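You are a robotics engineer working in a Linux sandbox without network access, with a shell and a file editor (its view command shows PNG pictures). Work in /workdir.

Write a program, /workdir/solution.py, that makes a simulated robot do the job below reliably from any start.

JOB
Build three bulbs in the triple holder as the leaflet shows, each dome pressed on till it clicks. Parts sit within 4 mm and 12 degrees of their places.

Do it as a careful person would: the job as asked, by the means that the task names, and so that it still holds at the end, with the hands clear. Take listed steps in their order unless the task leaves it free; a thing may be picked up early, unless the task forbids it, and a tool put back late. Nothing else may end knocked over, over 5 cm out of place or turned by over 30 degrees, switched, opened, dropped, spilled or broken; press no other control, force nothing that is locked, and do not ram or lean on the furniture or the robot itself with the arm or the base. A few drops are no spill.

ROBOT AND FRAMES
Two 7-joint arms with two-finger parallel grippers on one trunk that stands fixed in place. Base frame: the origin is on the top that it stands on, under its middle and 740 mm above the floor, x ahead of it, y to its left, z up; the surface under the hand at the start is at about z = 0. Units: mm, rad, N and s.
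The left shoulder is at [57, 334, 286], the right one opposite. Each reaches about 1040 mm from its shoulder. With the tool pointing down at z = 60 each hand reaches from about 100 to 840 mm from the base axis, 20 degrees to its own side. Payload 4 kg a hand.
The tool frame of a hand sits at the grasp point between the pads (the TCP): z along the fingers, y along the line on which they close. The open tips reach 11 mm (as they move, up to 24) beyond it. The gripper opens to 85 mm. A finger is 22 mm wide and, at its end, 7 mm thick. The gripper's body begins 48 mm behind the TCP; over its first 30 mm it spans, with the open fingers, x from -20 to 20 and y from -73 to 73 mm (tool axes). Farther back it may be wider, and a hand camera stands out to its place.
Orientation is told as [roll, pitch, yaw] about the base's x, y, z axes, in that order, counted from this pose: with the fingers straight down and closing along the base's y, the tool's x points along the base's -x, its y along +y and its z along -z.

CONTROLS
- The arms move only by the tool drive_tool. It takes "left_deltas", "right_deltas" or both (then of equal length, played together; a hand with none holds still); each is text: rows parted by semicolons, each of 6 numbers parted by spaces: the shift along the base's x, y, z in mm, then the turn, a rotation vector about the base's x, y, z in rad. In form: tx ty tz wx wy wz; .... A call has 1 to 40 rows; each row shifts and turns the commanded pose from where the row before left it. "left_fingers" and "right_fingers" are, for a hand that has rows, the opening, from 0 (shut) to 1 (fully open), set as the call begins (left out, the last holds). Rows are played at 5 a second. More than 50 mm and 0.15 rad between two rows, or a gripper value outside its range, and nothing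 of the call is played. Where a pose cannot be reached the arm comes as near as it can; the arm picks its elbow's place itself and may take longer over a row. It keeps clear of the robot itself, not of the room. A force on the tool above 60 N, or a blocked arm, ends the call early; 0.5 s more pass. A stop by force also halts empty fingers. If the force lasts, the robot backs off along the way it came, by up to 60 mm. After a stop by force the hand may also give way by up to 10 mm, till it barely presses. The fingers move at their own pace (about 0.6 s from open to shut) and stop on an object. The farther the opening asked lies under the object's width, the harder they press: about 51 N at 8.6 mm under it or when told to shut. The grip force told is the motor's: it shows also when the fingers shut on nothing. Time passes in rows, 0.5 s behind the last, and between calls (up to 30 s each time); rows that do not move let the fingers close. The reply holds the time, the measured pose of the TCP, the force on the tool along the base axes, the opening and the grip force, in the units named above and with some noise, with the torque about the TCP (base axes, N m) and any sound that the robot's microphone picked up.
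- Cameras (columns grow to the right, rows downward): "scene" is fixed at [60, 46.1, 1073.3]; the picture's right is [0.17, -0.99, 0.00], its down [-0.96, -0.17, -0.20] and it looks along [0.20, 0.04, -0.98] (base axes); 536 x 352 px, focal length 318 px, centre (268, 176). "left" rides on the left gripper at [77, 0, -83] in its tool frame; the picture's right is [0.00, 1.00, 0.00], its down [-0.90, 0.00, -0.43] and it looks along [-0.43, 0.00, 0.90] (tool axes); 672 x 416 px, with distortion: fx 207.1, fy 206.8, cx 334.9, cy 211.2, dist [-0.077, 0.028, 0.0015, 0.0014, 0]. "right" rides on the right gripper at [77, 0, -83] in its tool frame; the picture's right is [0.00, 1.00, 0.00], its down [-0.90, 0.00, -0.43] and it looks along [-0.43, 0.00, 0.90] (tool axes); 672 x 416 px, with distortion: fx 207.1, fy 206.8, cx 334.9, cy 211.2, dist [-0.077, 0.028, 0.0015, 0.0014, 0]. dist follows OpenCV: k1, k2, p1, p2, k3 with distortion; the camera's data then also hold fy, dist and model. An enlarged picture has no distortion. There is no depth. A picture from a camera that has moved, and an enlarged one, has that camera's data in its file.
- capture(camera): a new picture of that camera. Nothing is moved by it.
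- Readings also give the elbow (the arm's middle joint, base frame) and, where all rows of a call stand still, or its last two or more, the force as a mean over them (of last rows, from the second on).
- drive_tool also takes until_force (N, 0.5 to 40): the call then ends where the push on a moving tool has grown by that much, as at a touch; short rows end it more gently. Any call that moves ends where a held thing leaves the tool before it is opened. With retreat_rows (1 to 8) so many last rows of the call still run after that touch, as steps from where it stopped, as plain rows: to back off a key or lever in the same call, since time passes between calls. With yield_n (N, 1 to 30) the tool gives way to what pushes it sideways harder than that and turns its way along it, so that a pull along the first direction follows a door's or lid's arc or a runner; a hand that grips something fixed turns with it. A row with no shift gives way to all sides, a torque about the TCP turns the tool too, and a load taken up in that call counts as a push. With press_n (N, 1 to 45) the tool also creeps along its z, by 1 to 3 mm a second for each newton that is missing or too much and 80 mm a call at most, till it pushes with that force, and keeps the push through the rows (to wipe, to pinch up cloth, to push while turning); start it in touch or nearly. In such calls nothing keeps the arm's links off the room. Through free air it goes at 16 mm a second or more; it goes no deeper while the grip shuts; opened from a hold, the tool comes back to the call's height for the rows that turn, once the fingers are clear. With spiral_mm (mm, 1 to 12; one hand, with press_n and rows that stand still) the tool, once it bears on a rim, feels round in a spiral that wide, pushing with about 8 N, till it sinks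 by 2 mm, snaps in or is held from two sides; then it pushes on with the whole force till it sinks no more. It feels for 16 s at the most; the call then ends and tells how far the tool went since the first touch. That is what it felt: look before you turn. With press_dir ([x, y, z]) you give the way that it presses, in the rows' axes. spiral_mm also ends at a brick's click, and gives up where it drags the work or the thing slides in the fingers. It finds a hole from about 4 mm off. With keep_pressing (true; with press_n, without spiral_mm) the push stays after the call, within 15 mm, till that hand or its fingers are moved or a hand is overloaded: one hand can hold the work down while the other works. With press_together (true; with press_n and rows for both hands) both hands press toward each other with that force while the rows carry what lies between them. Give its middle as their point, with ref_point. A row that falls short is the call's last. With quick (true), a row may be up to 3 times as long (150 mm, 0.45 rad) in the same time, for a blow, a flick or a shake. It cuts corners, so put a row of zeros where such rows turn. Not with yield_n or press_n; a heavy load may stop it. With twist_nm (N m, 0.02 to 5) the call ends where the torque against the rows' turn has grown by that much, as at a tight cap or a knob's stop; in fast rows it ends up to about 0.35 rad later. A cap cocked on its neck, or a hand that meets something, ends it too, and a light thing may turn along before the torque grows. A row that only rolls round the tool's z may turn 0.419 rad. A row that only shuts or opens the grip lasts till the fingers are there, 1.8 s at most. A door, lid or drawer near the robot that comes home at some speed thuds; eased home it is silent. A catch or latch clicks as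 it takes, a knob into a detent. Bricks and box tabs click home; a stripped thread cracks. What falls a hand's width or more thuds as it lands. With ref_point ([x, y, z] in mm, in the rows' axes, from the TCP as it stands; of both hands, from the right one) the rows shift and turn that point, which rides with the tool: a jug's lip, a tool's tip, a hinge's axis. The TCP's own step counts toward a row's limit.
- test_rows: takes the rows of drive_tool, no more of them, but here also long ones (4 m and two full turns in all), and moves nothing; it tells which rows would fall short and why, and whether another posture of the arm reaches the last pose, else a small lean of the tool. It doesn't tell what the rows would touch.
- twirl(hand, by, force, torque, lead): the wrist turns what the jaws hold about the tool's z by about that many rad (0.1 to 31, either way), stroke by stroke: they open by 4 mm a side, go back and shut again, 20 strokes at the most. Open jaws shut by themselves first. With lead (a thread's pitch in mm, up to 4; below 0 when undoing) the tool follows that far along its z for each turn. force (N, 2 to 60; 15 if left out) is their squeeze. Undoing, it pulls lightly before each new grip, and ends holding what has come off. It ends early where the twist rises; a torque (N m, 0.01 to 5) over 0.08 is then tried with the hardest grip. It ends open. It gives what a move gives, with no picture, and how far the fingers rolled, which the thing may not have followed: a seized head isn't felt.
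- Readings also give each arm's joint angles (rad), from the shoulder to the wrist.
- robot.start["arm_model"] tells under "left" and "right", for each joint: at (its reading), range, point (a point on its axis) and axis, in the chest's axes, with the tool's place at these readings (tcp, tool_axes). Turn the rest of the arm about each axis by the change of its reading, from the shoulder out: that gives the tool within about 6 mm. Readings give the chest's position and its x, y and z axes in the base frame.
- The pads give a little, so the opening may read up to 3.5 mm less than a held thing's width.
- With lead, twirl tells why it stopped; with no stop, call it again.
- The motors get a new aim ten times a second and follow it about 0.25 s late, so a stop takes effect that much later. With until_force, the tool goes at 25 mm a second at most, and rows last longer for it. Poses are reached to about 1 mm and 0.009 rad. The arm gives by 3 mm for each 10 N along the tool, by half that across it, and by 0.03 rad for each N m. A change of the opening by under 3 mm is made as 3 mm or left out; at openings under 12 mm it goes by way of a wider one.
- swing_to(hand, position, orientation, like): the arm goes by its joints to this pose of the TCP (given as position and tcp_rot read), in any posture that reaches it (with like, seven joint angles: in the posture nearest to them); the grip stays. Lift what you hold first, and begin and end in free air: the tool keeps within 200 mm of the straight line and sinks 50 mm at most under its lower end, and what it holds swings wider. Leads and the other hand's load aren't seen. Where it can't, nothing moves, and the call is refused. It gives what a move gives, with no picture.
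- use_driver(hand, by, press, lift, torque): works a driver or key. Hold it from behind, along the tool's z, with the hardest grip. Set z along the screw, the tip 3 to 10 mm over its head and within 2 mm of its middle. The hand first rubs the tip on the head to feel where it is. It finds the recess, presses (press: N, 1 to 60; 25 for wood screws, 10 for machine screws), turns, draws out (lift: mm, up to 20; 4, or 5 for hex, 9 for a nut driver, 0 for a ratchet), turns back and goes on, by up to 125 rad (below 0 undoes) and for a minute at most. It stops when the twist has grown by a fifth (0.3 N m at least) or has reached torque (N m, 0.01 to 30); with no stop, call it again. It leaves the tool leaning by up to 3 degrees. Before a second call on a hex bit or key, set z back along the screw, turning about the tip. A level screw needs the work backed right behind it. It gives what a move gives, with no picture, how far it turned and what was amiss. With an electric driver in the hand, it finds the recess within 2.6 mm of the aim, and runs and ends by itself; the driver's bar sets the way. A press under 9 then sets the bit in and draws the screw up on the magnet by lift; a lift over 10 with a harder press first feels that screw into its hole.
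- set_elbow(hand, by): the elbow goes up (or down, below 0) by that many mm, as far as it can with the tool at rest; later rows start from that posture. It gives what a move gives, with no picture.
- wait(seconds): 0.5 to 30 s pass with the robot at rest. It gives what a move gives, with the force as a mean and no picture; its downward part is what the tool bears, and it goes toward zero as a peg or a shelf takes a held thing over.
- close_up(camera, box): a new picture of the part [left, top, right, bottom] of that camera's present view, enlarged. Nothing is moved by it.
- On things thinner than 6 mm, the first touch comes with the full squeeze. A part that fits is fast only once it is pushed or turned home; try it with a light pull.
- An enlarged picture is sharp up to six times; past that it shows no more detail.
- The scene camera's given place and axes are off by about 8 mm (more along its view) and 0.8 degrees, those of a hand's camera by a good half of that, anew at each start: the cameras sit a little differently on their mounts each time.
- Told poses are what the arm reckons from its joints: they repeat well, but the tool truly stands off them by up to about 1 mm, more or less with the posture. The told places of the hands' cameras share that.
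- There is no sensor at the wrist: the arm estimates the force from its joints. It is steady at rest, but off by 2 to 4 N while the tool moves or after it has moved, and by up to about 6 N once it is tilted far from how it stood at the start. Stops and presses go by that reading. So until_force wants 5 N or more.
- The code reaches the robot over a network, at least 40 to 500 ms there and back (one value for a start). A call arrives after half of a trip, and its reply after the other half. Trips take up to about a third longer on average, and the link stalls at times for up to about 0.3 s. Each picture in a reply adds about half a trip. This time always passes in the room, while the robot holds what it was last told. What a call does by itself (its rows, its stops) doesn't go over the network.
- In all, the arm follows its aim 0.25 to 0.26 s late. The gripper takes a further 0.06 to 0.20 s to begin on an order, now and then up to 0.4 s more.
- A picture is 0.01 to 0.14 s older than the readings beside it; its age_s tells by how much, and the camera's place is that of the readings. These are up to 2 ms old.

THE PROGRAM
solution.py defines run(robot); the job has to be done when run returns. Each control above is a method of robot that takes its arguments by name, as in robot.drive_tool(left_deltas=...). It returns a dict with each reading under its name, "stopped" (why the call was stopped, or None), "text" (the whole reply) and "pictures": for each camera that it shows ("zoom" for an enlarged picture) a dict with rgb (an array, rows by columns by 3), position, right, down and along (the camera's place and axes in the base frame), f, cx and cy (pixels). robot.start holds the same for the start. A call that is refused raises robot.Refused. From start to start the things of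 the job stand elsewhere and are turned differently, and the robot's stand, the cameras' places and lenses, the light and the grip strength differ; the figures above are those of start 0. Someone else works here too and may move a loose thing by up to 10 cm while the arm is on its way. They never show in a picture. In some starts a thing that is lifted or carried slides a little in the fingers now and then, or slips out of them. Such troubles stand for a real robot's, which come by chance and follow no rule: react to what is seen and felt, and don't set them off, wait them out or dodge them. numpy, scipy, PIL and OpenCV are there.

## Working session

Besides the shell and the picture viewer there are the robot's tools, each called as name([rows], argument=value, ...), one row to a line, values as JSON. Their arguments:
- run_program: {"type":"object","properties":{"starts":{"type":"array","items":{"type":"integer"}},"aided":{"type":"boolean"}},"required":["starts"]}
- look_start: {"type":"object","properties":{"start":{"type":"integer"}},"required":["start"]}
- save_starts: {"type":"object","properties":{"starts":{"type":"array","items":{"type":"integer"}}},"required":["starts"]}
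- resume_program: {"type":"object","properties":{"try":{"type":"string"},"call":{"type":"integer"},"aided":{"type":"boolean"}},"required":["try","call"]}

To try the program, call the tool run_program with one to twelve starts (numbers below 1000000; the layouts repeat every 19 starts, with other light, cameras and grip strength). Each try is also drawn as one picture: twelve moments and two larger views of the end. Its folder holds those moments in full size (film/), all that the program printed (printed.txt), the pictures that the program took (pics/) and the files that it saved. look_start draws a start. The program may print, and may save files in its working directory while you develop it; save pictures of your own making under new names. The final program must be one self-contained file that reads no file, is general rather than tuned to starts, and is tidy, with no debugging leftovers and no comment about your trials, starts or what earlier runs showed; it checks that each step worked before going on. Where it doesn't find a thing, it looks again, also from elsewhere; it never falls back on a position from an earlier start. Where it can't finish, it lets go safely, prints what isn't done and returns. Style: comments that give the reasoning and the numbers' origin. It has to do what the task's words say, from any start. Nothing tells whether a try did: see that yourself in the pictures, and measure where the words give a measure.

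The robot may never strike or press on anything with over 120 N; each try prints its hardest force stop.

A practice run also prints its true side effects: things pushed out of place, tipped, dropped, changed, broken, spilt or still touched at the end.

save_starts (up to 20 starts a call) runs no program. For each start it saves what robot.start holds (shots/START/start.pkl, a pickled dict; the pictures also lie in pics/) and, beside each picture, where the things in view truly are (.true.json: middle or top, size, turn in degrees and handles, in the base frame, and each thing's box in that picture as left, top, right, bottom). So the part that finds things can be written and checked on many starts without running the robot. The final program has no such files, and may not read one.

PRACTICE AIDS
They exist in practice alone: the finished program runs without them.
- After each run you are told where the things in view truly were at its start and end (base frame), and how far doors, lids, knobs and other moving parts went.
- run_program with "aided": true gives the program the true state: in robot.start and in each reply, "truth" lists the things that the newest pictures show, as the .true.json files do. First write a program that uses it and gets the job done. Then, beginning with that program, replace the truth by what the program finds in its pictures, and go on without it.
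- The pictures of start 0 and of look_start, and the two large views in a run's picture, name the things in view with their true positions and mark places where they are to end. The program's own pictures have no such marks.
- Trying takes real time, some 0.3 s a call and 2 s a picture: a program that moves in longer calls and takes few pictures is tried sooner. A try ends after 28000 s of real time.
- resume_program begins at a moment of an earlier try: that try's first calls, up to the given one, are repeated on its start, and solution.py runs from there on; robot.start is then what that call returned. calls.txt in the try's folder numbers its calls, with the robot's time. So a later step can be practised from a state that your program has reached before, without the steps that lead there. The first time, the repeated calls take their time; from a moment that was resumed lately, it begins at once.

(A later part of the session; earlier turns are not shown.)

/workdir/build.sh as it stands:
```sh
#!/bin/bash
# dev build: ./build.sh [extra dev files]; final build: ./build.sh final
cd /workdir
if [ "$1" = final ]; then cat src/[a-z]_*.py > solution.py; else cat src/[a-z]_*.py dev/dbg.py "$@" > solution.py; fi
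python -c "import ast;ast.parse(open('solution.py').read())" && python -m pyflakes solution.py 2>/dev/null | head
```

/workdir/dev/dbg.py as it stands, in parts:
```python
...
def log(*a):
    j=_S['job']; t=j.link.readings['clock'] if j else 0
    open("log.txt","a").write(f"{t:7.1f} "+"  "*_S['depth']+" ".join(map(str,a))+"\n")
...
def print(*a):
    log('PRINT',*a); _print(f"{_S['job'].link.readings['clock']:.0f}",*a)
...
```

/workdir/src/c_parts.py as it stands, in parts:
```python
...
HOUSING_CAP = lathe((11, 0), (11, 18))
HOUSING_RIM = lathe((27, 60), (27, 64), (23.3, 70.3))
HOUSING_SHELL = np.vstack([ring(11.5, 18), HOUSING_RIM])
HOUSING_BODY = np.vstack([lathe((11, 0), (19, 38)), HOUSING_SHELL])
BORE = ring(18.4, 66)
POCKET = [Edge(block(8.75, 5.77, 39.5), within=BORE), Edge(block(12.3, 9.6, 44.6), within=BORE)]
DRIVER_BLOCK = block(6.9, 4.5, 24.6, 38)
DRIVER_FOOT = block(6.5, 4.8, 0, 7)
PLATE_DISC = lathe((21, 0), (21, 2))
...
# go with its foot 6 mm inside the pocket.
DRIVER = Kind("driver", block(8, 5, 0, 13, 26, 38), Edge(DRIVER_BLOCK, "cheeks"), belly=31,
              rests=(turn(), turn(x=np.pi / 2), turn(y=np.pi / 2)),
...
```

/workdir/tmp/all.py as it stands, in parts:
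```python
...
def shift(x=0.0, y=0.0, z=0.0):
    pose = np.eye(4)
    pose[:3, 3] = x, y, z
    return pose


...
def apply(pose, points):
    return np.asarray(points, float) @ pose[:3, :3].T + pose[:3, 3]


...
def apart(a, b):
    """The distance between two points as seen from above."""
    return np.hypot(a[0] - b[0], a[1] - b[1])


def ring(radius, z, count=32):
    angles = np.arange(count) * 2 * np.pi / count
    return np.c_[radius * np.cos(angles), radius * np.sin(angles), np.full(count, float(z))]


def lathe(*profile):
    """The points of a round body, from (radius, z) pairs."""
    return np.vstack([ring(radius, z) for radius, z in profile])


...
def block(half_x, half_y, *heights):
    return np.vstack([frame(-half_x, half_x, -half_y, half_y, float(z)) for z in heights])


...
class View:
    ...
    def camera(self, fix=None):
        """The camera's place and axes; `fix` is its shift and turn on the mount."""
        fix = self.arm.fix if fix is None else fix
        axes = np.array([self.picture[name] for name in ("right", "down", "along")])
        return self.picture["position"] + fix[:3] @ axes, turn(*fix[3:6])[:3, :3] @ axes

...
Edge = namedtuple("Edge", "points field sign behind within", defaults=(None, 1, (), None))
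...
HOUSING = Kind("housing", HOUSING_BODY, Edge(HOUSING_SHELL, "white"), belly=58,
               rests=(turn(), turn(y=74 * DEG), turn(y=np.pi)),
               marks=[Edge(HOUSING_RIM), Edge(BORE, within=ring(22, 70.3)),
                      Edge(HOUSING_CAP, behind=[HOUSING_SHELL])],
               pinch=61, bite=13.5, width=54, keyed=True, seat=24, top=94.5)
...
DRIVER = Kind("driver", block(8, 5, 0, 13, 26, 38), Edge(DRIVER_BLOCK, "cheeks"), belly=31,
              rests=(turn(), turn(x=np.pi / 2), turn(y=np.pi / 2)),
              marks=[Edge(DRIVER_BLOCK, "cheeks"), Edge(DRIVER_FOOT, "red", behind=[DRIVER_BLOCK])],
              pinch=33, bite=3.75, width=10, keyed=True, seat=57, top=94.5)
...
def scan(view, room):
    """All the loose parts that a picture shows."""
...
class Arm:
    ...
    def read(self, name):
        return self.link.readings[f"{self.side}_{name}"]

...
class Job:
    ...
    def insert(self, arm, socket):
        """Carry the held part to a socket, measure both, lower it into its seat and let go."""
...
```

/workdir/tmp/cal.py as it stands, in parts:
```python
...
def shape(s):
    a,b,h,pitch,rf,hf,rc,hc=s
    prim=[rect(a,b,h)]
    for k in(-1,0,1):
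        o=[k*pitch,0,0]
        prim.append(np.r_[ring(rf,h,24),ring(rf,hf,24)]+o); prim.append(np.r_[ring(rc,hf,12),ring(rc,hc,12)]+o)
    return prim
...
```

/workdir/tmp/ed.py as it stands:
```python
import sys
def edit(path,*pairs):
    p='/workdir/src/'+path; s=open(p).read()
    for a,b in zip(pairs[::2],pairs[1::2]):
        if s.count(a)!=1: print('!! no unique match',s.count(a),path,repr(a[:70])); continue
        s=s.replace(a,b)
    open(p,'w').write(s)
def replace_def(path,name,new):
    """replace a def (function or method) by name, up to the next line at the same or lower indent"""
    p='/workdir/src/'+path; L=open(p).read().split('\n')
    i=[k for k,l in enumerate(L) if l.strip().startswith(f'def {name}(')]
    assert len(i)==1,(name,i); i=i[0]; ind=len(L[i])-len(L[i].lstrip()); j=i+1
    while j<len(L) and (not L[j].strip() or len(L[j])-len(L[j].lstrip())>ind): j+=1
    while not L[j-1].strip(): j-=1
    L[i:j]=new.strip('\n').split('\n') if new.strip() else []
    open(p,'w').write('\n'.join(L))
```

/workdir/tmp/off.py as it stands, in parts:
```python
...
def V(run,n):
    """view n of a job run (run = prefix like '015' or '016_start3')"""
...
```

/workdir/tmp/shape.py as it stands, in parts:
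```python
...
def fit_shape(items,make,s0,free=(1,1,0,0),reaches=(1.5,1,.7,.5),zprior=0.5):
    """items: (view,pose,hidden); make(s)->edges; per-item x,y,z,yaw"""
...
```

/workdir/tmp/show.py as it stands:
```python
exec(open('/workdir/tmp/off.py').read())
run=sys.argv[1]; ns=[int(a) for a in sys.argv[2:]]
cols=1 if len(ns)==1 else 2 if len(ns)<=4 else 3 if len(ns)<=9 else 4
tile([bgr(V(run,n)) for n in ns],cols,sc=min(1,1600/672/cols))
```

```bash
cd /workdir; cat > tmp/a.py <<'EOF'
exec(open('/workdir/tmp/off.py').read()); exec(open('/workdir/tmp/shape.py').read())
items=[]
for n in (30,45,42,43,31,48,51):
    v=V('015',n)
    items+=[(v,p.pose,None) for p in scan(v,v.room) if p.kind is DRIVER]
def make(s):
    B=block(s[0],s[1],s[2],37.7); return [Edge(B,'cheeks'),Edge(block(s[3],s[4],s[5],7),'red',behind=[B])]
s,X=fit_shape(items,make,[6.9,4.95,26,6.,4.8,1],free=(1,1,1,1),reaches=(1.5,1,.7,.5,.5),zprior=.2); print(X[:,2])
items=[]
for n in (17,18,21,22,25,26):
    v=V('015',n); items+=[(v,p.pose,None) for p in scan(v,v.room) if p.kind is HOUSING]
for n in (20,24,29,32,33):
    v=V('015',n); k=np.argmin([apart(apply(v.arm.holder,[(i-1)*90,0,0]),v.camera()[0]) for i in range(3)]); items.append((v,v.arm.holder@shift((k-1)*90,0,24),None))
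def make(s): return [Edge(lathe((s[0],s[1]),(s[0],64),(s[2],70.3)),'white'),Edge(ring(s[3],s[4]),within=ring(22,70.3))]
s,X=fit_shape(items,make,[27,60,23.3,18.4,66],zprior=.3); print(X[:,:3].T)
EOF
python tmp/a.py
```

```text
shape [ 6.99  4.99 26.63  5.82  4.83  1.29] mad 0.053
[ 0.02  0.02 -0.03  0.05 -0.06 -0.03 -0.   -0.  ]
shape [27.2  58.83 23.18 18.54 65.98] mad 0.036
[[-0.07 -0.21 -0.01 -0.06 -0.09  0.13  0.68  0.81 -0.16  0.12 -0.04]
 [ 0.05  0.21  0.07  0.09 -0.01  0.35  0.37  0.38 -0.36 -0.48 -0.33]
 [ 0.06  0.07 -0.2  -0.05  0.   -0.15 -0.04  0.02 -0.22  0.36  0.12]]
```

```bash
cd /workdir; python - <<'EOF'
import sys; sys.path.insert(0,'/workdir/tmp')
from ed import *
edit('c_parts.py','block(6.9, 4.5, 24.6, 38)','block(7, 5, 26.6, 37.7)','block(6.5, 4.8, 0, 7)','block(5.8, 4.8, 1.3, 7)',
'lathe((27, 60), (27, 64), (23.3, 70.3))','lathe((27.15, 58.8), (27.15, 64), (23.2, 70.3))','ring(18.4, 66)','ring(18.5, 66)','belly=31','belly=32')
EOF
./build.sh; cat > tmp/lg.sh <<'EOF'
#!/bin/bash
# lg.sh RUN from to [width]: log between sim times
awk -v a=$2 -v b=$3 '{t=$1+0; if ($1 ~ /^[0-9]+\.[0-9]$/) cur=t} cur>=a && cur<=b' /workdir/runs/$1*/log.txt | sed -E 's/stopped in row ([0-9]+) \([a-z]+ hand\): the force on the tool changed.*told/TOUCH\1/; s/z\[0.0, 0.0, 1.0\]//g; s/  cpu0\.[0-9]//' | cut -c1-${4:-170}
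EOF
chmod +x tmp/lg.sh
```

```text
(no output)
```

run_program(starts=[0,3,6])

```text
start 0: the program ran to its end; ended at 629 s after 537 calls; force stops 0; side effects: none; picture: runs/017_start0/film.png
truly, at the start (base frame, mm): bulb housing middle [440.0, 64.0, 35.0], turned 79.0 degrees; lamp driver middle [440.0, -289.0, 19.0], turned -134.0 degrees; diode plate middle [450.0, -43.0, 8.0], turned -94.0 degrees; bulb housing middle [138.0, 12.0, 35.0], turned -98.0 degrees; lamp driver middle [467.0, -334.0, 19.0], turned -51.0 degrees; diode plate middle [367.0, -245.0, 8.0], turned -12.0 degrees; bulb housing middle [521.0, 177.0, 35.0], turned -133.0 degrees; diode plate middle [438.0, -236.0, 8.0], turned 152.0 degrees; bulb dome middle [406.0, -130.0, 16.0], turned 134.0 degrees; bulb dome middle [428.0, 140.0, 16.0], turned -179.0 degrees; bulb dome middle [439.0, 335.0, 16.0], turned 93.0 degrees; leaflet middle [601.0, -101.0, 133.0], turned -91.0 degrees; housing board middle [260.0, 220.0, 11.0], turned -90.0 degrees; driver board block middle [250.0, -350.0, 9.0], turned -90.0 degrees
truly, at the end (base frame, mm): bulb housing middle [300.0, -75.0, 59.0], turned 91.0 degrees; diode plate middle [301.0, 14.0, 98.0], turned -93.0 degrees; bulb housing middle [300.0, -165.0, 59.0], turned -91.0 degrees; bulb housing middle [300.0, 15.0, 59.0], turned -89.0 degrees; bulb dome middle [300.0, -165.0, 104.0], turned 135.0 degrees; bulb dome middle [300.0, -75.0, 104.0], turned 179.0 degrees; bulb dome middle [300.0, 15.0, 104.0], turned 31.0 degrees; driver board block middle [250.0, -350.0, 9.0], turned -90.0 degrees
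494 Trying again: a dome has moved.
501 Trying again: a dome has moved.
508 Trying again: a dome has moved.
515 Trying again: a dome has moved.
522 Trying again: a dome has moved.
529 Trying again: a dome has moved.
536 Trying again: a dome has moved.
542 Trying again: a dome has moved.
550 Trying again: a dome has moved.
557 Trying again: a dome has moved.
564 Trying again: a dome has moved.
570 Trying again: a dome has moved.
577 Trying again: a dome has moved.
584 Trying again: a dome has moved.
623 All three bulbs are built.
filled [4, 4, 4] views 107 calls 332 cpu 27 wall 697

start 3: the program ran to its end; ended at 944 s after 563 calls; force stops 0; side effects: none; picture: runs/017_start3/film.png
truly, at the start (base frame, mm): bulb housing middle [322.0, 115.0, 35.0], turned -149.0 degrees; lamp driver middle [362.0, -178.0, 19.0], turned 25.0 degrees; diode plate middle [289.0, -551.0, 8.0], turned -122.0 degrees; bulb housing middle [301.0, -17.0, 35.0], turned -121.0 degrees; lamp driver middle [175.0, -168.0, 19.0], turned 163.0 degrees; diode plate middle [368.0, -380.0, 8.0], turned 11.0 degrees; bulb housing middle [90.0, -130.0, 35.0], turned -99.0 degrees; lamp driver middle [389.0, -513.0, 19.0], turned 178.0 degrees; diode plate middle [130.0, -639.0, 8.0], turned 142.0 degrees; bulb dome middle [379.0, 225.0, 16.0], turned -44.0 degrees; bulb dome middle [289.0, 244.0, 16.0], turned 108.0 degrees; bulb dome middle [68.0, 100.0, 16.0], turned -35.0 degrees; leaflet middle [538.0, -178.0, 133.0], turned -92.0 degrees; housing board middle [210.0, 70.0, 11.0], turned -90.0 degrees
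truly, at the end (base frame, mm): bulb housing middle [250.0, -135.0, 59.0], turned -90.0 degrees; bulb housing middle [250.0, -225.0, 59.0], turned -91.0 degrees; bulb housing middle [250.0, -315.0, 59.0], turned -89.0 degrees; bulb dome middle [250.0, -315.0, 104.0], turned 164.0 degrees; bulb dome middle [250.0, -225.0, 104.0], turned 110.0 degrees; bulb dome middle [250.0, -135.0, 104.0], turned -126.0 degrees; driver board block middle [200.0, -500.0, 9.0], turned -90.0 degrees
222 Trying again: a housing is not where it was.
367 Trying again: a driver is not where it was.
655 Trying again: a dome has moved.
826 Trying again: a dome has moved.
842 Trying again: a dome has moved.
861 Trying again: a dome has moved.
878 Trying again: a dome has moved.
937 All three bulbs are built.
filled [4, 4, 4] views 90 calls 381 cpu 30 wall 969

start 6: the program ran to its end; ended at 568 s after 421 calls; force stops 0; side effects: none; picture: runs/017_start6/film.png
truly, at the start (base frame, mm): bulb housing middle [299.0, 410.0, 35.0], turned -126.0 degrees; lamp driver middle [400.0, -300.0, 19.0], turned 17.0 degrees; diode plate middle [315.0, -526.0, 8.0], turned -169.0 degrees; bulb housing middle [47.0, 150.0, 35.0], turned -128.0 degrees; lamp driver middle [410.0, -226.0, 19.0], turned 5.0 degrees; diode plate middle [196.0, -166.0, 8.0], turned 41.0 degrees; bulb housing middle [164.0, 102.0, 35.0], turned -73.0 degrees; lamp driver middle [344.0, -393.0, 19.0], turned 14.0 degrees; diode plate middle [331.0, -264.0, 8.0], turned 117.0 degrees; bulb dome middle [111.0, -117.0, 16.0], turned -27.0 degrees; bulb dome middle [374.0, 183.0, 16.0], turned 17.0 degrees; bulb dome middle [406.0, -19.0, 16.0], turned 112.0 degrees; leaflet middle [588.0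, -141.0, 133.0], turned -90.0 degrees; housing board middle [263.0, 271.0, 11.0], turned -95.0 degrees; tray middle [370.0, 850.0, 14.0], turned -90.0 degrees
truly, at the end (base frame, mm): bulb housing middle [300.0, 15.0, 59.0], turned 91.0 degrees; lamp driver middle [300.0, -75.0, 69.0], turned 90.0 degrees; diode plate middle [300.0, -164.0, 98.0], turned -81.0 degrees; bulb housing middle [300.0, -75.0, 59.0], turned 89.0 degrees; lamp driver middle [300.0, 16.0, 69.0], turned 93.0 degrees; diode plate middle [301.0, 14.0, 98.0], turned 42.0 degrees; bulb housing middle [300.0, -165.0, 59.0], turned -88.0 degrees; lamp driver middle [300.0, -165.0, 69.0], turned 92.0 degrees; diode plate middle [300.0, -75.0, 98.0], turned -154.0 degrees; bulb dome middle [300.0, -165.0, 104.0], turned 63.0 degrees; bulb dome middle [300.0, 15.0, 104.0], turned -13.0 degrees; bulb dome middle [300.0, -75.0, 104.0], turned 111.0 degrees; driver board block middle [250.0, -350.0, 9.0], turned -90.0 degrees
558 All three bulbs are built.
filled [4, 4, 4] views 65 calls 291 cpu 20 wall 606
```

```bash
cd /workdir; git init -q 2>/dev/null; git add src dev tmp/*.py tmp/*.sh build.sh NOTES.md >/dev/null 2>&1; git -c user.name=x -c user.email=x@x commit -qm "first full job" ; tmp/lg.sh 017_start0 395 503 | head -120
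```

```text
  395.5     . drive r 1  [251.0, -102.9, 169.6] F [0.3, 0.9, -1.8] g 19.6 q3 -0.546 ez 697   
  397.1     . drive r 5  [367.3, -197.6, 170.2] F [-1.5, 1.8, -0.1] g 19.6 q3 -0.604 ez 687   
  398.2     . drive r 2  [367.2, -197.0, 131.8] F [-0.4, 0.6, -0.2] g 19.6 q3 -0.555 ez 677   
  398.2     -> right
  398.2   V53 right f 542
  398.2   note_parts (V53)
  398.2     -> None 
                    <dome [ 404.6 -130.2   11. ] yaw 0 zz 1.00 s0.79 t1.34 o1> cpu0.1
  398.2   -> <dome [ 404.6 -130.2   11. ] yaw 0 zz 1.00 s0.79 t1.34 o1>
  398.2 fetch <dome [ 404.6 -130.2   11. ] yaw 0 zz 1.00 s0.79 t1.34 o1> 0
  400.2   . drive r 3 {'fingers': 0.79} [367.1, -197.1, 132.0] F [-0.2, 0.7, -0.2] g 67.2 q3 -0.555 ez 677   
  401.5   . drive r 2  [367.3, -197.4, 170.3] F [-1.0, 0.5, -2.2] g 67.2 q3 -0.599 ez 688   
  403.1   . drive r 5  [404.3, -129.7, 169.7] F [0.2, -0.7, -2.1] g 67.2 q3 -0.445 ez 671   
  404.5   . drive r 4  [405.2, -130.1, 63.1] F [-0.6, 0.1, -0.2] g 67.2 q3 -0.335 ez 631   
  404.5   take right <dome [ 404.6 -130.2   11. ] yaw 0 zz 1.00 s0.79 t1.34 o1> 0.52 0.00
  404.5     V54 right f 878
  407.0     . drive r 8 {'until_force': 12} [404.4, -130.6, 23.2] F [-0.3, 1.3, 0.3] g 67.2 q3 -0.276 ez 610   
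  408.6     . drive r 3 {'fingers': 0.0} [404.4, -130.5, 23.7] F [-0.3, 1.2, 0.3] g 50.8 q3 -0.276 ez 611   
  410.4     . drive r 5  [405.1, -130.7, 63.7] F [-1.9, 1.2, -1.7] g 50.8 q3 -0.346 ez 632   
  410.4   -> (right, 0)
  410.4 insert right 0
  412.8   . drive r 4  [404.3, -130.9, 168.8] F [-1.8, 1.4, -2.2] g 50.8 q3 -0.443 ez 672   
  415.1   . drive r 5  [251.8, -192.7, 170.3] F [-1.4, 2.1, -0.7] g 50.8 q3 -0.515 ez 706   
  415.9   . drive r 1  [250.2, -192.6, 143.3] F [0.0, 0.2, -0.1] g 50.8 q3 -0.511 ez 703   
  415.9   V55 right f 346
  415.9   measure_held V55 <dome [ 0.4  0.  12.7] yaw 30 zz -1.00 s1.00 t0.00 o1>
  415.9     -> (P[-1.88 -0.37 25.24]h30.2z[0.084, 0.0, -0.996], 0.93)
  415.9   find_seat V55 right 0 arr(416, 672)
  415.9     -> P[ 299.46 -165.27    0.  ]h90.0
  418.1   . drive r 2  [299.6, -166.5, 143.9] F [-1.1, 0.8, -0.2] g 50.8 q3 -0.476 ez 699   
  418.1   lower right P[ 299.43 -165.72  115.31]h30.1z[0.072, 0.042, -0.996] 106
  418.9     . drive r 1  [298.3, -165.9, 139.0] F [0.0, 1.7, 0.3] g 50.8 q3 -0.476 ez 697   
  419.7     . drive r 1  [300.1, -165.7, 136.4] F [-0.8, 1.2, 0.1] g 50.8 q3 -0.469 ez 697   
  420.5     . drive r 1  [299.3, -165.8, 133.8] F [-0.6, 0.9, -0.4] g 50.8 q3 -0.461 ez 696   
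  423.5     . drive r 13 {'until_force': 7} [298.5, -165.8, 116.3] F [-0.2, 0.1, 0.7] g 50.8 q3 -0.424 ez 691 stopped in row 12 (right hand): the force on the tool change
  423.5     -> True
  425.1   . drive r 3 {'fingers': 0.79} [299.5, -165.8, 116.4] F [-0.4, 0.6, -0.9] g 66.8 q3 -0.431 ez 691   
  426.7   . drive r 5  [298.9, -165.7, 151.6] F [-0.6, 0.3, -1.4] g 66.8 q3 -0.49 ez 700   
  426.7   press right P[ 299.46 -165.27    0.  ]h90.0 0.53
  428.5     . drive r 3 {'fingers': 0.0} [299.1, -165.8, 151.4] F [-0.7, 0.2, -1.6] g 0.0 q3 -0.49 ez 700   
  429.4     . drive r 1  [299.3, -165.8, 152.9] F [0.3, 1.2, -1.5] g 0.0 q3 -0.483 ez 696   
  430.2     . drive r 1  [299.3, -165.1, 152.3] F [-0.7, 0.9, -0.6] g 0.0 q3 -0.485 ez 696   
  431.0     . drive r 1  [299.6, -165.2, 153.6] F [-0.4, 0.7, -1.2] g 0.0 q3 -0.485 ez 696   
  433.4     . drive r 10 {'until_force': 6} [300.0, -165.1, 145.0] F [0.4, -0.4, 0.8] g 0.0 q3 -0.478 ez 693 stopped in row 9 (right hand): the force on the tool changed 
  435.2     . drive r 6 {'press_n': 20} [301.4, -164.0, 143.3] F [-1.0, -0.9, 19.8] g 0.0 q3 -0.475 ez 693  snap 
  436.6     . drive r 3  [299.9, -165.0, 160.2] F [-0.9, 0.2, -1.7] g 0.0 q3 -0.49 ez 697   
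  437.4     . drive r 1  [301.3, -163.7, 169.1] F [-0.7, 0.2, -2.5] g 0.0 q3 -0.494 ez 699   
  438.6   . drive r 2  [251.2, -193.6, 168.6] F [-0.4, 2.2, -1.2] g 0.0 q3 -0.511 ez 706   
  438.6   V56 right f 720
  438.6   check V56 dome P[ 299.46 -165.27    0.  ]h90.0
  438.6 next_pair dome
  438.6   -> (<dome [427.6 139.   11. ] yaw 0 zz 1.00 s0.75 t0.37 o1>, 1)
  438.6 inspect <dome [427.6 139.   11. ] yaw 0 zz 1.00 s0.75 t0.37 o1>
  438.6   face [427.559, 139.009, 11.0] 215.00
  442.9     . drive r 13  [280.5, -548.8, 410.5] F [-1.8, 2.1, -0.7] g 0.0 q3 0.274 ez 707   
  445.4     . drive l 8  [287.8, 387.5, 270.6] F [0.2, -0.3, -0.8] g 13.7 q3 0.342 ez 702   
  448.4     . drive l 8  [360.3, 178.2, 133.1] F [-1.0, 0.3, -0.8] g 13.7 q3 0.003 ez 684   
  448.4     -> left
  448.4   V57 left f 537
  448.4   note_parts (V57)
  448.4     -> None 
                    <dome [427.8 138.6  11. ] yaw -0 zz 1.00 s0.84 t1.42 o1> cpu0.1
  448.4   -> <dome [427.8 138.6  11. ] yaw -0 zz 1.00 s0.84 t1.42 o1>
  448.4 fetch <dome [427.8 138.6  11. ] yaw -0 zz 1.00 s0.84 t1.42 o1> 1
  451.4   . drive l 3 {'fingers': 0.79} [360.2, 178.4, 132.1] F [-0.4, -0.1, -0.7] g 67.2 q3 0.003 ez 684   
  452.9   . drive l 3  [427.8, 138.5, 63.5] F [-1.3, -0.2, 0.7] g 67.2 q3 -0.033 ez 633   
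  452.9   take left <dome [427.8 138.6  11. ] yaw -0 zz 1.00 s0.84 t1.42 o1> 5.50 0.00
  452.9     V58 left f 882
  455.5     . drive l 9 {'until_force': 12} [427.3, 138.1, 23.4] F [0.6, 0.3, 0.7] g 67.2 q3 -0.035 ez 610   
  457.6     . drive l 3 {'fingers': 0.0} [427.4, 138.2, 24.5] F [0.2, 0.0, 0.6] g 51.2 q3 -0.035 ez 611   
  459.3     . drive l 5  [428.0, 138.6, 64.2] F [-1.5, -0.1, -0.3] g 51.2 q3 -0.044 ez 633   
  459.3   -> (left, 1)
  459.3 insert left 1
  460.9   . drive l 4  [427.9, 139.0, 169.9] F [-0.6, -0.5, 0.8] g 51.2 q3 -0.061 ez 672   
  462.9   . drive l 7  [260.8, -37.7, 169.9] F [-0.3, 0.2, -0.7] g 51.2 q3 -0.141 ez 670   
  463.7   . drive l 1  [261.5, -35.4, 143.6] F [-0.9, -0.8, -0.5] g 51.2 q3 -0.14 ez 663   
  463.7   V59 left f 349
  463.7   measure_held V59 <dome [-0.   0.  13.5] yaw -45 zz -1.00 s1.00 t0.00 o1>
  463.7     -> (P[-0.55  0.45 24.49]h-45.0z[-0.001, 0.007, -1.0], 0.78)
  463.7   find_seat V59 left 1 arr(416, 672)
  463.7     -> P[299.24 -75.93   0.  ]h90.1
  464.9   . drive l 2  [300.8, -75.7, 144.2] F [0.3, -0.9, -1.3] g 51.2 q3 -0.129 ez 642   
  464.9   lower left P[300.09 -75.9  114.49]h-44.9z[-0.006, -0.004, -1.0] 106
  465.8     . drive l 1  [299.5, -76.4, 139.5] F [-0.1, -1.2, -0.4] g 51.2 q3 -0.126 ez 642   
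  466.6     . drive l 1  [300.9, -76.3, 135.7] F [-0.3, -1.1, -0.2] g 51.2 q3 -0.129 ez 640   
  467.4     . drive l 1  [299.3, -75.9, 133.1] F [0.2, -1.3, -0.2] g 51.2 q3 -0.129 ez 639   
  470.4     . drive l 13 {'until_force': 7} [300.7, -75.6, 117.0] F [-0.9, -0.7, 0.9] g 51.2 q3 -0.126 ez 634 stopped in row 12 (left hand): the force on the tool changed
  470.4     -> True
  471.8   . drive l 3 {'fingers': 0.79} [300.7, -75.6, 116.9] F [-0.9, -0.6, 0.6] g 67.2 q3 -0.126 ez 633   
  473.4   . drive l 5  [300.6, -75.5, 152.1] F [-0.7, 0.1, -0.2] g 67.2 q3 -0.134 ez 646   
  473.4   press left P[299.24 -75.93   0.  ]h90.1 -0.78
  475.3     . drive l 3 {'fingers': 0.0} [300.7, -75.5, 151.8] F [-0.8, 0.1, -0.2] g 0.0 q3 -0.134 ez 645   
  476.1     . drive l 1  [299.3, -76.2, 153.2] F [0.1, -0.4, 0.1] g 0.0 q3 -0.133 ez 645   
  476.9     . drive l 1  [298.8, -76.1, 152.4] F [0.4, -1.2, -0.3] g 0.0 q3 -0.127 ez 645   
  477.7     . drive l 1  [299.3, -75.7, 153.4] F [0.2, -1.2, 0.2] g 0.0 q3 -0.133 ez 647   
  480.2     . drive l 10 {'until_force': 6} [299.9, -75.7, 145.2] F [-0.9, -1.2, 2.4] g 0.0 q3 -0.133 ez 643 stopped in row 9 (left hand): the force on the tool changed b
  482.0     . drive l 6 {'press_n': 20} [300.4, -78.7, 144.4] F [-0.9, 0.4, 19.6] g 0.0 q3 -0.131 ez 643   
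  483.8     . drive l 6 {'press_n': 30} [300.6, -80.8, 143.6] F [-3.0, -0.4, 29.4] g 0.0 q3 -0.133 ez 643  snap 
  485.0     . drive l 3  [299.4, -74.9, 151.3] F [-0.1, -0.6, -0.1] g 0.0 q3 -0.138 ez 645   
  486.0     . drive l 2  [299.9, -81.2, 168.4] F [0.5, 0.0, 0.5] g 0.0 q3 -0.14 ez 650   
  487.0   . drive l 2  [261.2, -36.2, 168.6] F [-0.2, -1.4, 0.3] g 0.0 q3 -0.148 ez 670   
  487.0   V60 left f 714
  487.0   check V60 dome P[299.24 -75.93   0.  ]h90.1
  487.0 next_pair dome
  487.0   -> (<dome [439.2 334.5  11. ] yaw 0 zz 1.00 s0.89 t0.19 o1>, 2)
  487.0 inspect <dome [439.2 334.5  11. ] yaw 0 zz 1.00 s0.89 t0.19 o1>
  487.0   face [439.165, 334.527, 11.0] 215.00
  490.4     . drive l 12  [362.2, 334.9, 132.0] F [-0.1, -1.2, -1.4] g 0.0 q3 0.187 ez 691   
  490.4     -> left
  490.4   V61 left f 541
  490.4   note_parts (V61)
  490.4     -> None 
                    <dome [438.9 334.3  11. ] yaw -0 zz 1.00 s0.93 t1.59 o1> cpu0.1
  490.4   -> <dome [438.9 334.3  11. ] yaw -0 zz 1.00 s0.93 t1.59 o1>
  490.4 fetch <dome [438.9 334.3  11. ] yaw -0 zz 1.00 s0.93 t1.59 o1> 2
  492.6   . drive l 3 {'fingers': 0.79} [361.7, 335.0, 131.9] F [0.0, -1.0, -1.7] g 67.2 q3 0.188 ez 692   
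  494.1   . drive l 3  [439.3, 334.3, 63.6] F [-1.8, -0.3, 0.1] g 67.2 q3 0.148 ez 643   
  494.1   take left <dome [438.9 334.3  11. ] yaw -0 zz 1.00 s0.93 t1.59 o1> -0.00 0.00
  494.1     V62 left f 882
  494.1     !! a dome has movedbash: git: command not found
```

View /workdir/runs/017_start3/film.png

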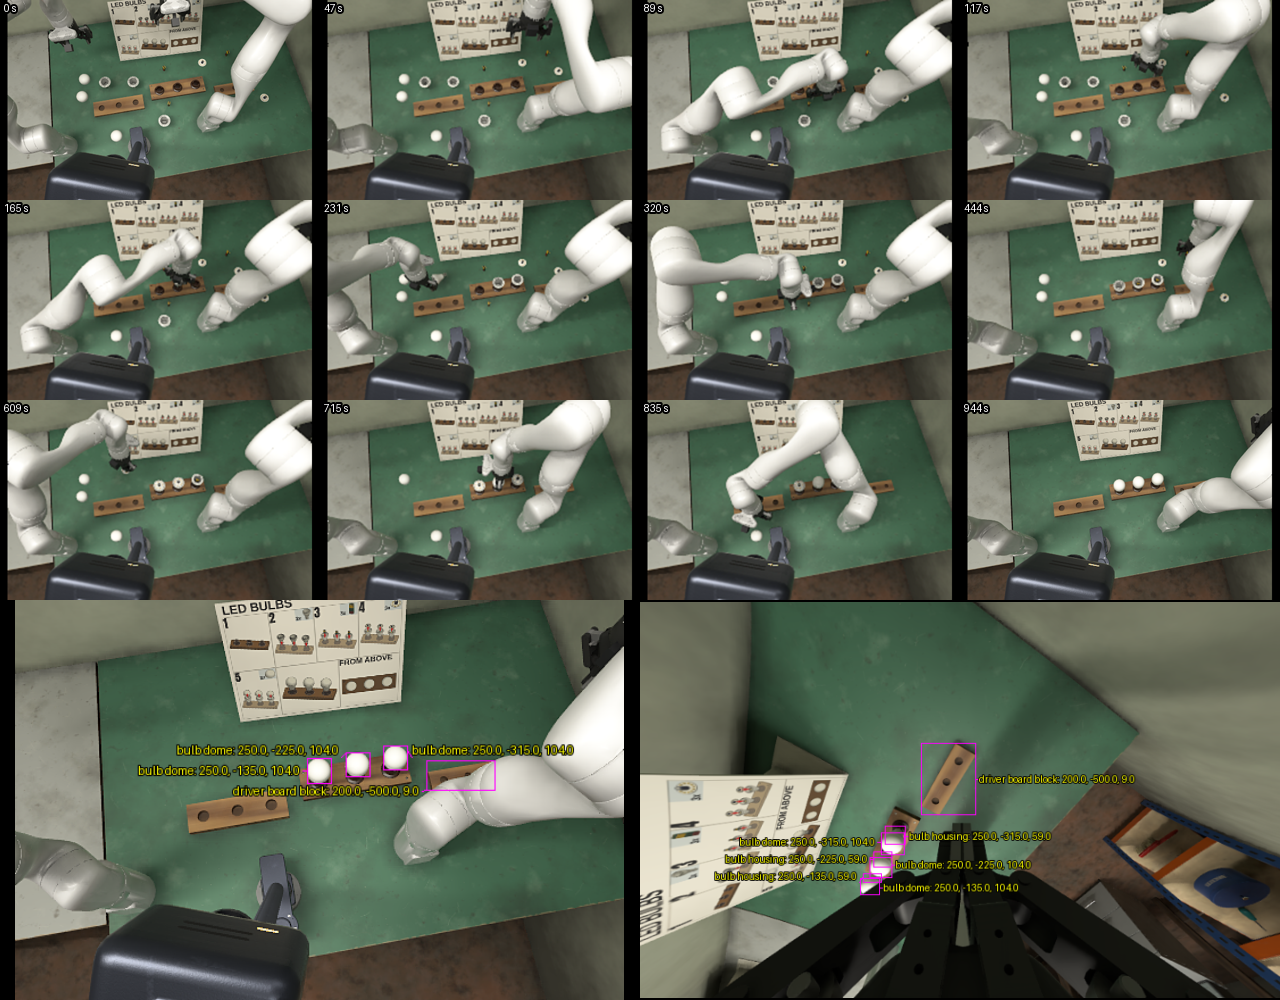

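```bash
cd /workdir; ls; wc -l src/*; cat build.sh; cat dev/dbg.py
```

```text
build.sh
dev
pics
runs
shots
solution.py
src
start0
tmp
  131 src/a_geom.py
  132 src/b_view.py
  129 src/c_fit.py
  283 src/c_parts.py
  216 src/d_room.py
  360 src/e_arm.py
  439 src/f_job.py
 1690 total
#!/bin/bash
# dev build: ./build.sh [extra dev files]; final build: ./build.sh final
cd /workdir
if [ "$1" = final ]; then cat src/[a-z]_*.py > solution.py; else cat src/[a-z]_*.py dev/dbg.py "$@" > solution.py; fi
python -c "import ast;ast.parse(open('solution.py').read())" && python -m pyflakes solution.py 2>/dev/null | head


# ======== dev hooks ========
import pickle,time,functools,traceback
np.set_printoptions(precision=2,suppress=True,linewidth=200)
_S=dict(n=0,job=None,depth=0,t0=time.time())
def log(*a):
    j=_S['job']; t=j.link.readings['clock'] if j else 0
    open("log.txt","a").write(f"{t:7.1f} "+"  "*_S['depth']+" ".join(map(str,a))+"\n")
_print=print
def print(*a):
    log('PRINT',*a); _print(f"{_S['job'].link.readings['clock']:.0f}",*a)
def _d(x):
    if isinstance(x,Part): return f"<{x.kind.name} {x.middle.round(1)} yaw {np.degrees(bearing(x.pose[:2,0])):.0f} zz {x.pose[2,2]:.2f} s{x.score:.2f} t{x.trust:.2f} o{int(x.oriented)}>"
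    if isinstance(x,Kind): return x.name
    if isinstance(x,Arm): return x.side
    if isinstance(x,View): return f"V{getattr(x,'n','?')}"
    if isinstance(x,np.ndarray):
        if x.shape==(4,4): return f"P{x[:3,3].round(2)}h{np.degrees(bearing(x[:2,0])):.1f}z{x[:3,2].round(3).tolist()}"
        return str(x.round(3).tolist()) if x.size<12 else f'arr{x.shape}'
    if isinstance(x,(list,tuple)): return '('+', '.join(_d(y) for y in x[:14])+')'
    if isinstance(x,(float,np.floating)): return f'{x:.2f}'
    if callable(x): return 'fn'
    return str(x)
def _wrap(f,name,skip=0,after=None):
    @functools.wraps(f)
    def g(*a,**k):
        log(name,*[_d(x) for x in a[skip:]]); _S['depth']+=1; t=time.process_time()
        try:
            r=f(*a,**k)
            if r is not None or after: log('->',_d(r),after(*a) if after else '',f'cpu{time.process_time()-t:.1f}')
            return r
        except Trouble as e:
            log('!!',e); raise
        finally: _S['depth']-=1
    return g
for _n in 'calibrate search inspect next_pair fetch take set_down find_seat insert lower press check recover face'.split():
    if hasattr(Job,_n): setattr(Job,_n,_wrap(getattr(Job,_n),_n,1,{'calibrate':lambda j,a:f'{a.fix[:3]} {np.degrees(a.fix[3:])} {_d(a.holder)}'}.get(_n)))
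measure_held=_wrap(measure_held,'measure_held'); turn_to_pocket=_wrap(turn_to_pocket,'pocket')
Room.note_parts=_wrap(Room.note_parts,'note_parts',1,lambda r,v:'\n'+'\n'.join(' '*20+_d(p) for p in r.parts if len(v)>1 or not getattr(p,'_seen',0) and not setattr(p,'_seen',1)))
_vi=View.__init__
def _vinit(self,picture,arm):
    _vi(self,picture,arm); self.n=_S['n']; _S['n']+=1
    pic={k:v for k,v in picture.items() if k!='rgb'}; pic['png']=cv2.imencode('.png',picture['rgb'][...,::-1])[1]
    r=arm.room
    pickle.dump(dict(picture=pic,side=arm.side,readings={k:v for k,v in arm.link.readings.items() if k not in('pictures','truth')},fix=arm.fix,cast=arm.cast,
        held=arm.held and (arm.held.kind.name,arm.held.pose),holder=arm.holder,
        room=dict(outline=r.outline,leaflet=r.leaflet and tuple(r.leaflet),boards=[tuple(b) for b in r.boards],holder=r.holder,built=list(r.built),parts=[(p.kind.name,p.pose) for p in r.parts])),open(f'v{self.n:03d}.pkl','wb'))
    log(f'V{self.n}',arm.side,'f',round(picture['f']))
View.__init__=_vinit
_call=Link.call
def _lcall(self,control,**k):
    r=_call(self,control,**k); _S['calls']=_S.get('calls',0)+1
    side=k.get('hand') or ('left' if 'left_deltas' in k else 'right')
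    log('.',control[:5],side[0],len(k.get(side+'_deltas','').split(';')),{a.replace(side+'_',''):round(b,2) for a,b in k.items() if isinstance(b,(int,float))} or '',r[side+'_position'],'F',r[side+'_ft_force'],'g',r[side+'_finger_gap'],'q3',r[side+'_joint angles'][2],'ez',round(r[side+'_elbow'][2]),r['stopped'] or '',r.get('heard') or '','REACH' if 'out of reach' in r['text'] else '')
    return r
Link.call=_lcall
_test=Arm.test
def _atest(self,legs):
    ok=_test(self,legs)
    if not ok: log('test failed',self.side,_d(legs[-1][1]))
    return ok
Arm.test=_atest
_ji=Job.__init__
def _jinit(self,robot):
    _ji(self,robot); _S['job']=self
Job.__init__=_jinit
_run=run
def run(robot):
    try: _run(robot)
    except Exception:
        log(traceback.format_exc()); raise
    finally: _print('filled',_S['job'].filled,'views',_S['n'],'calls',_S.get('calls'),'cpu',round(time.process_time()),'wall',round(time.time()-_S['t0']))
```

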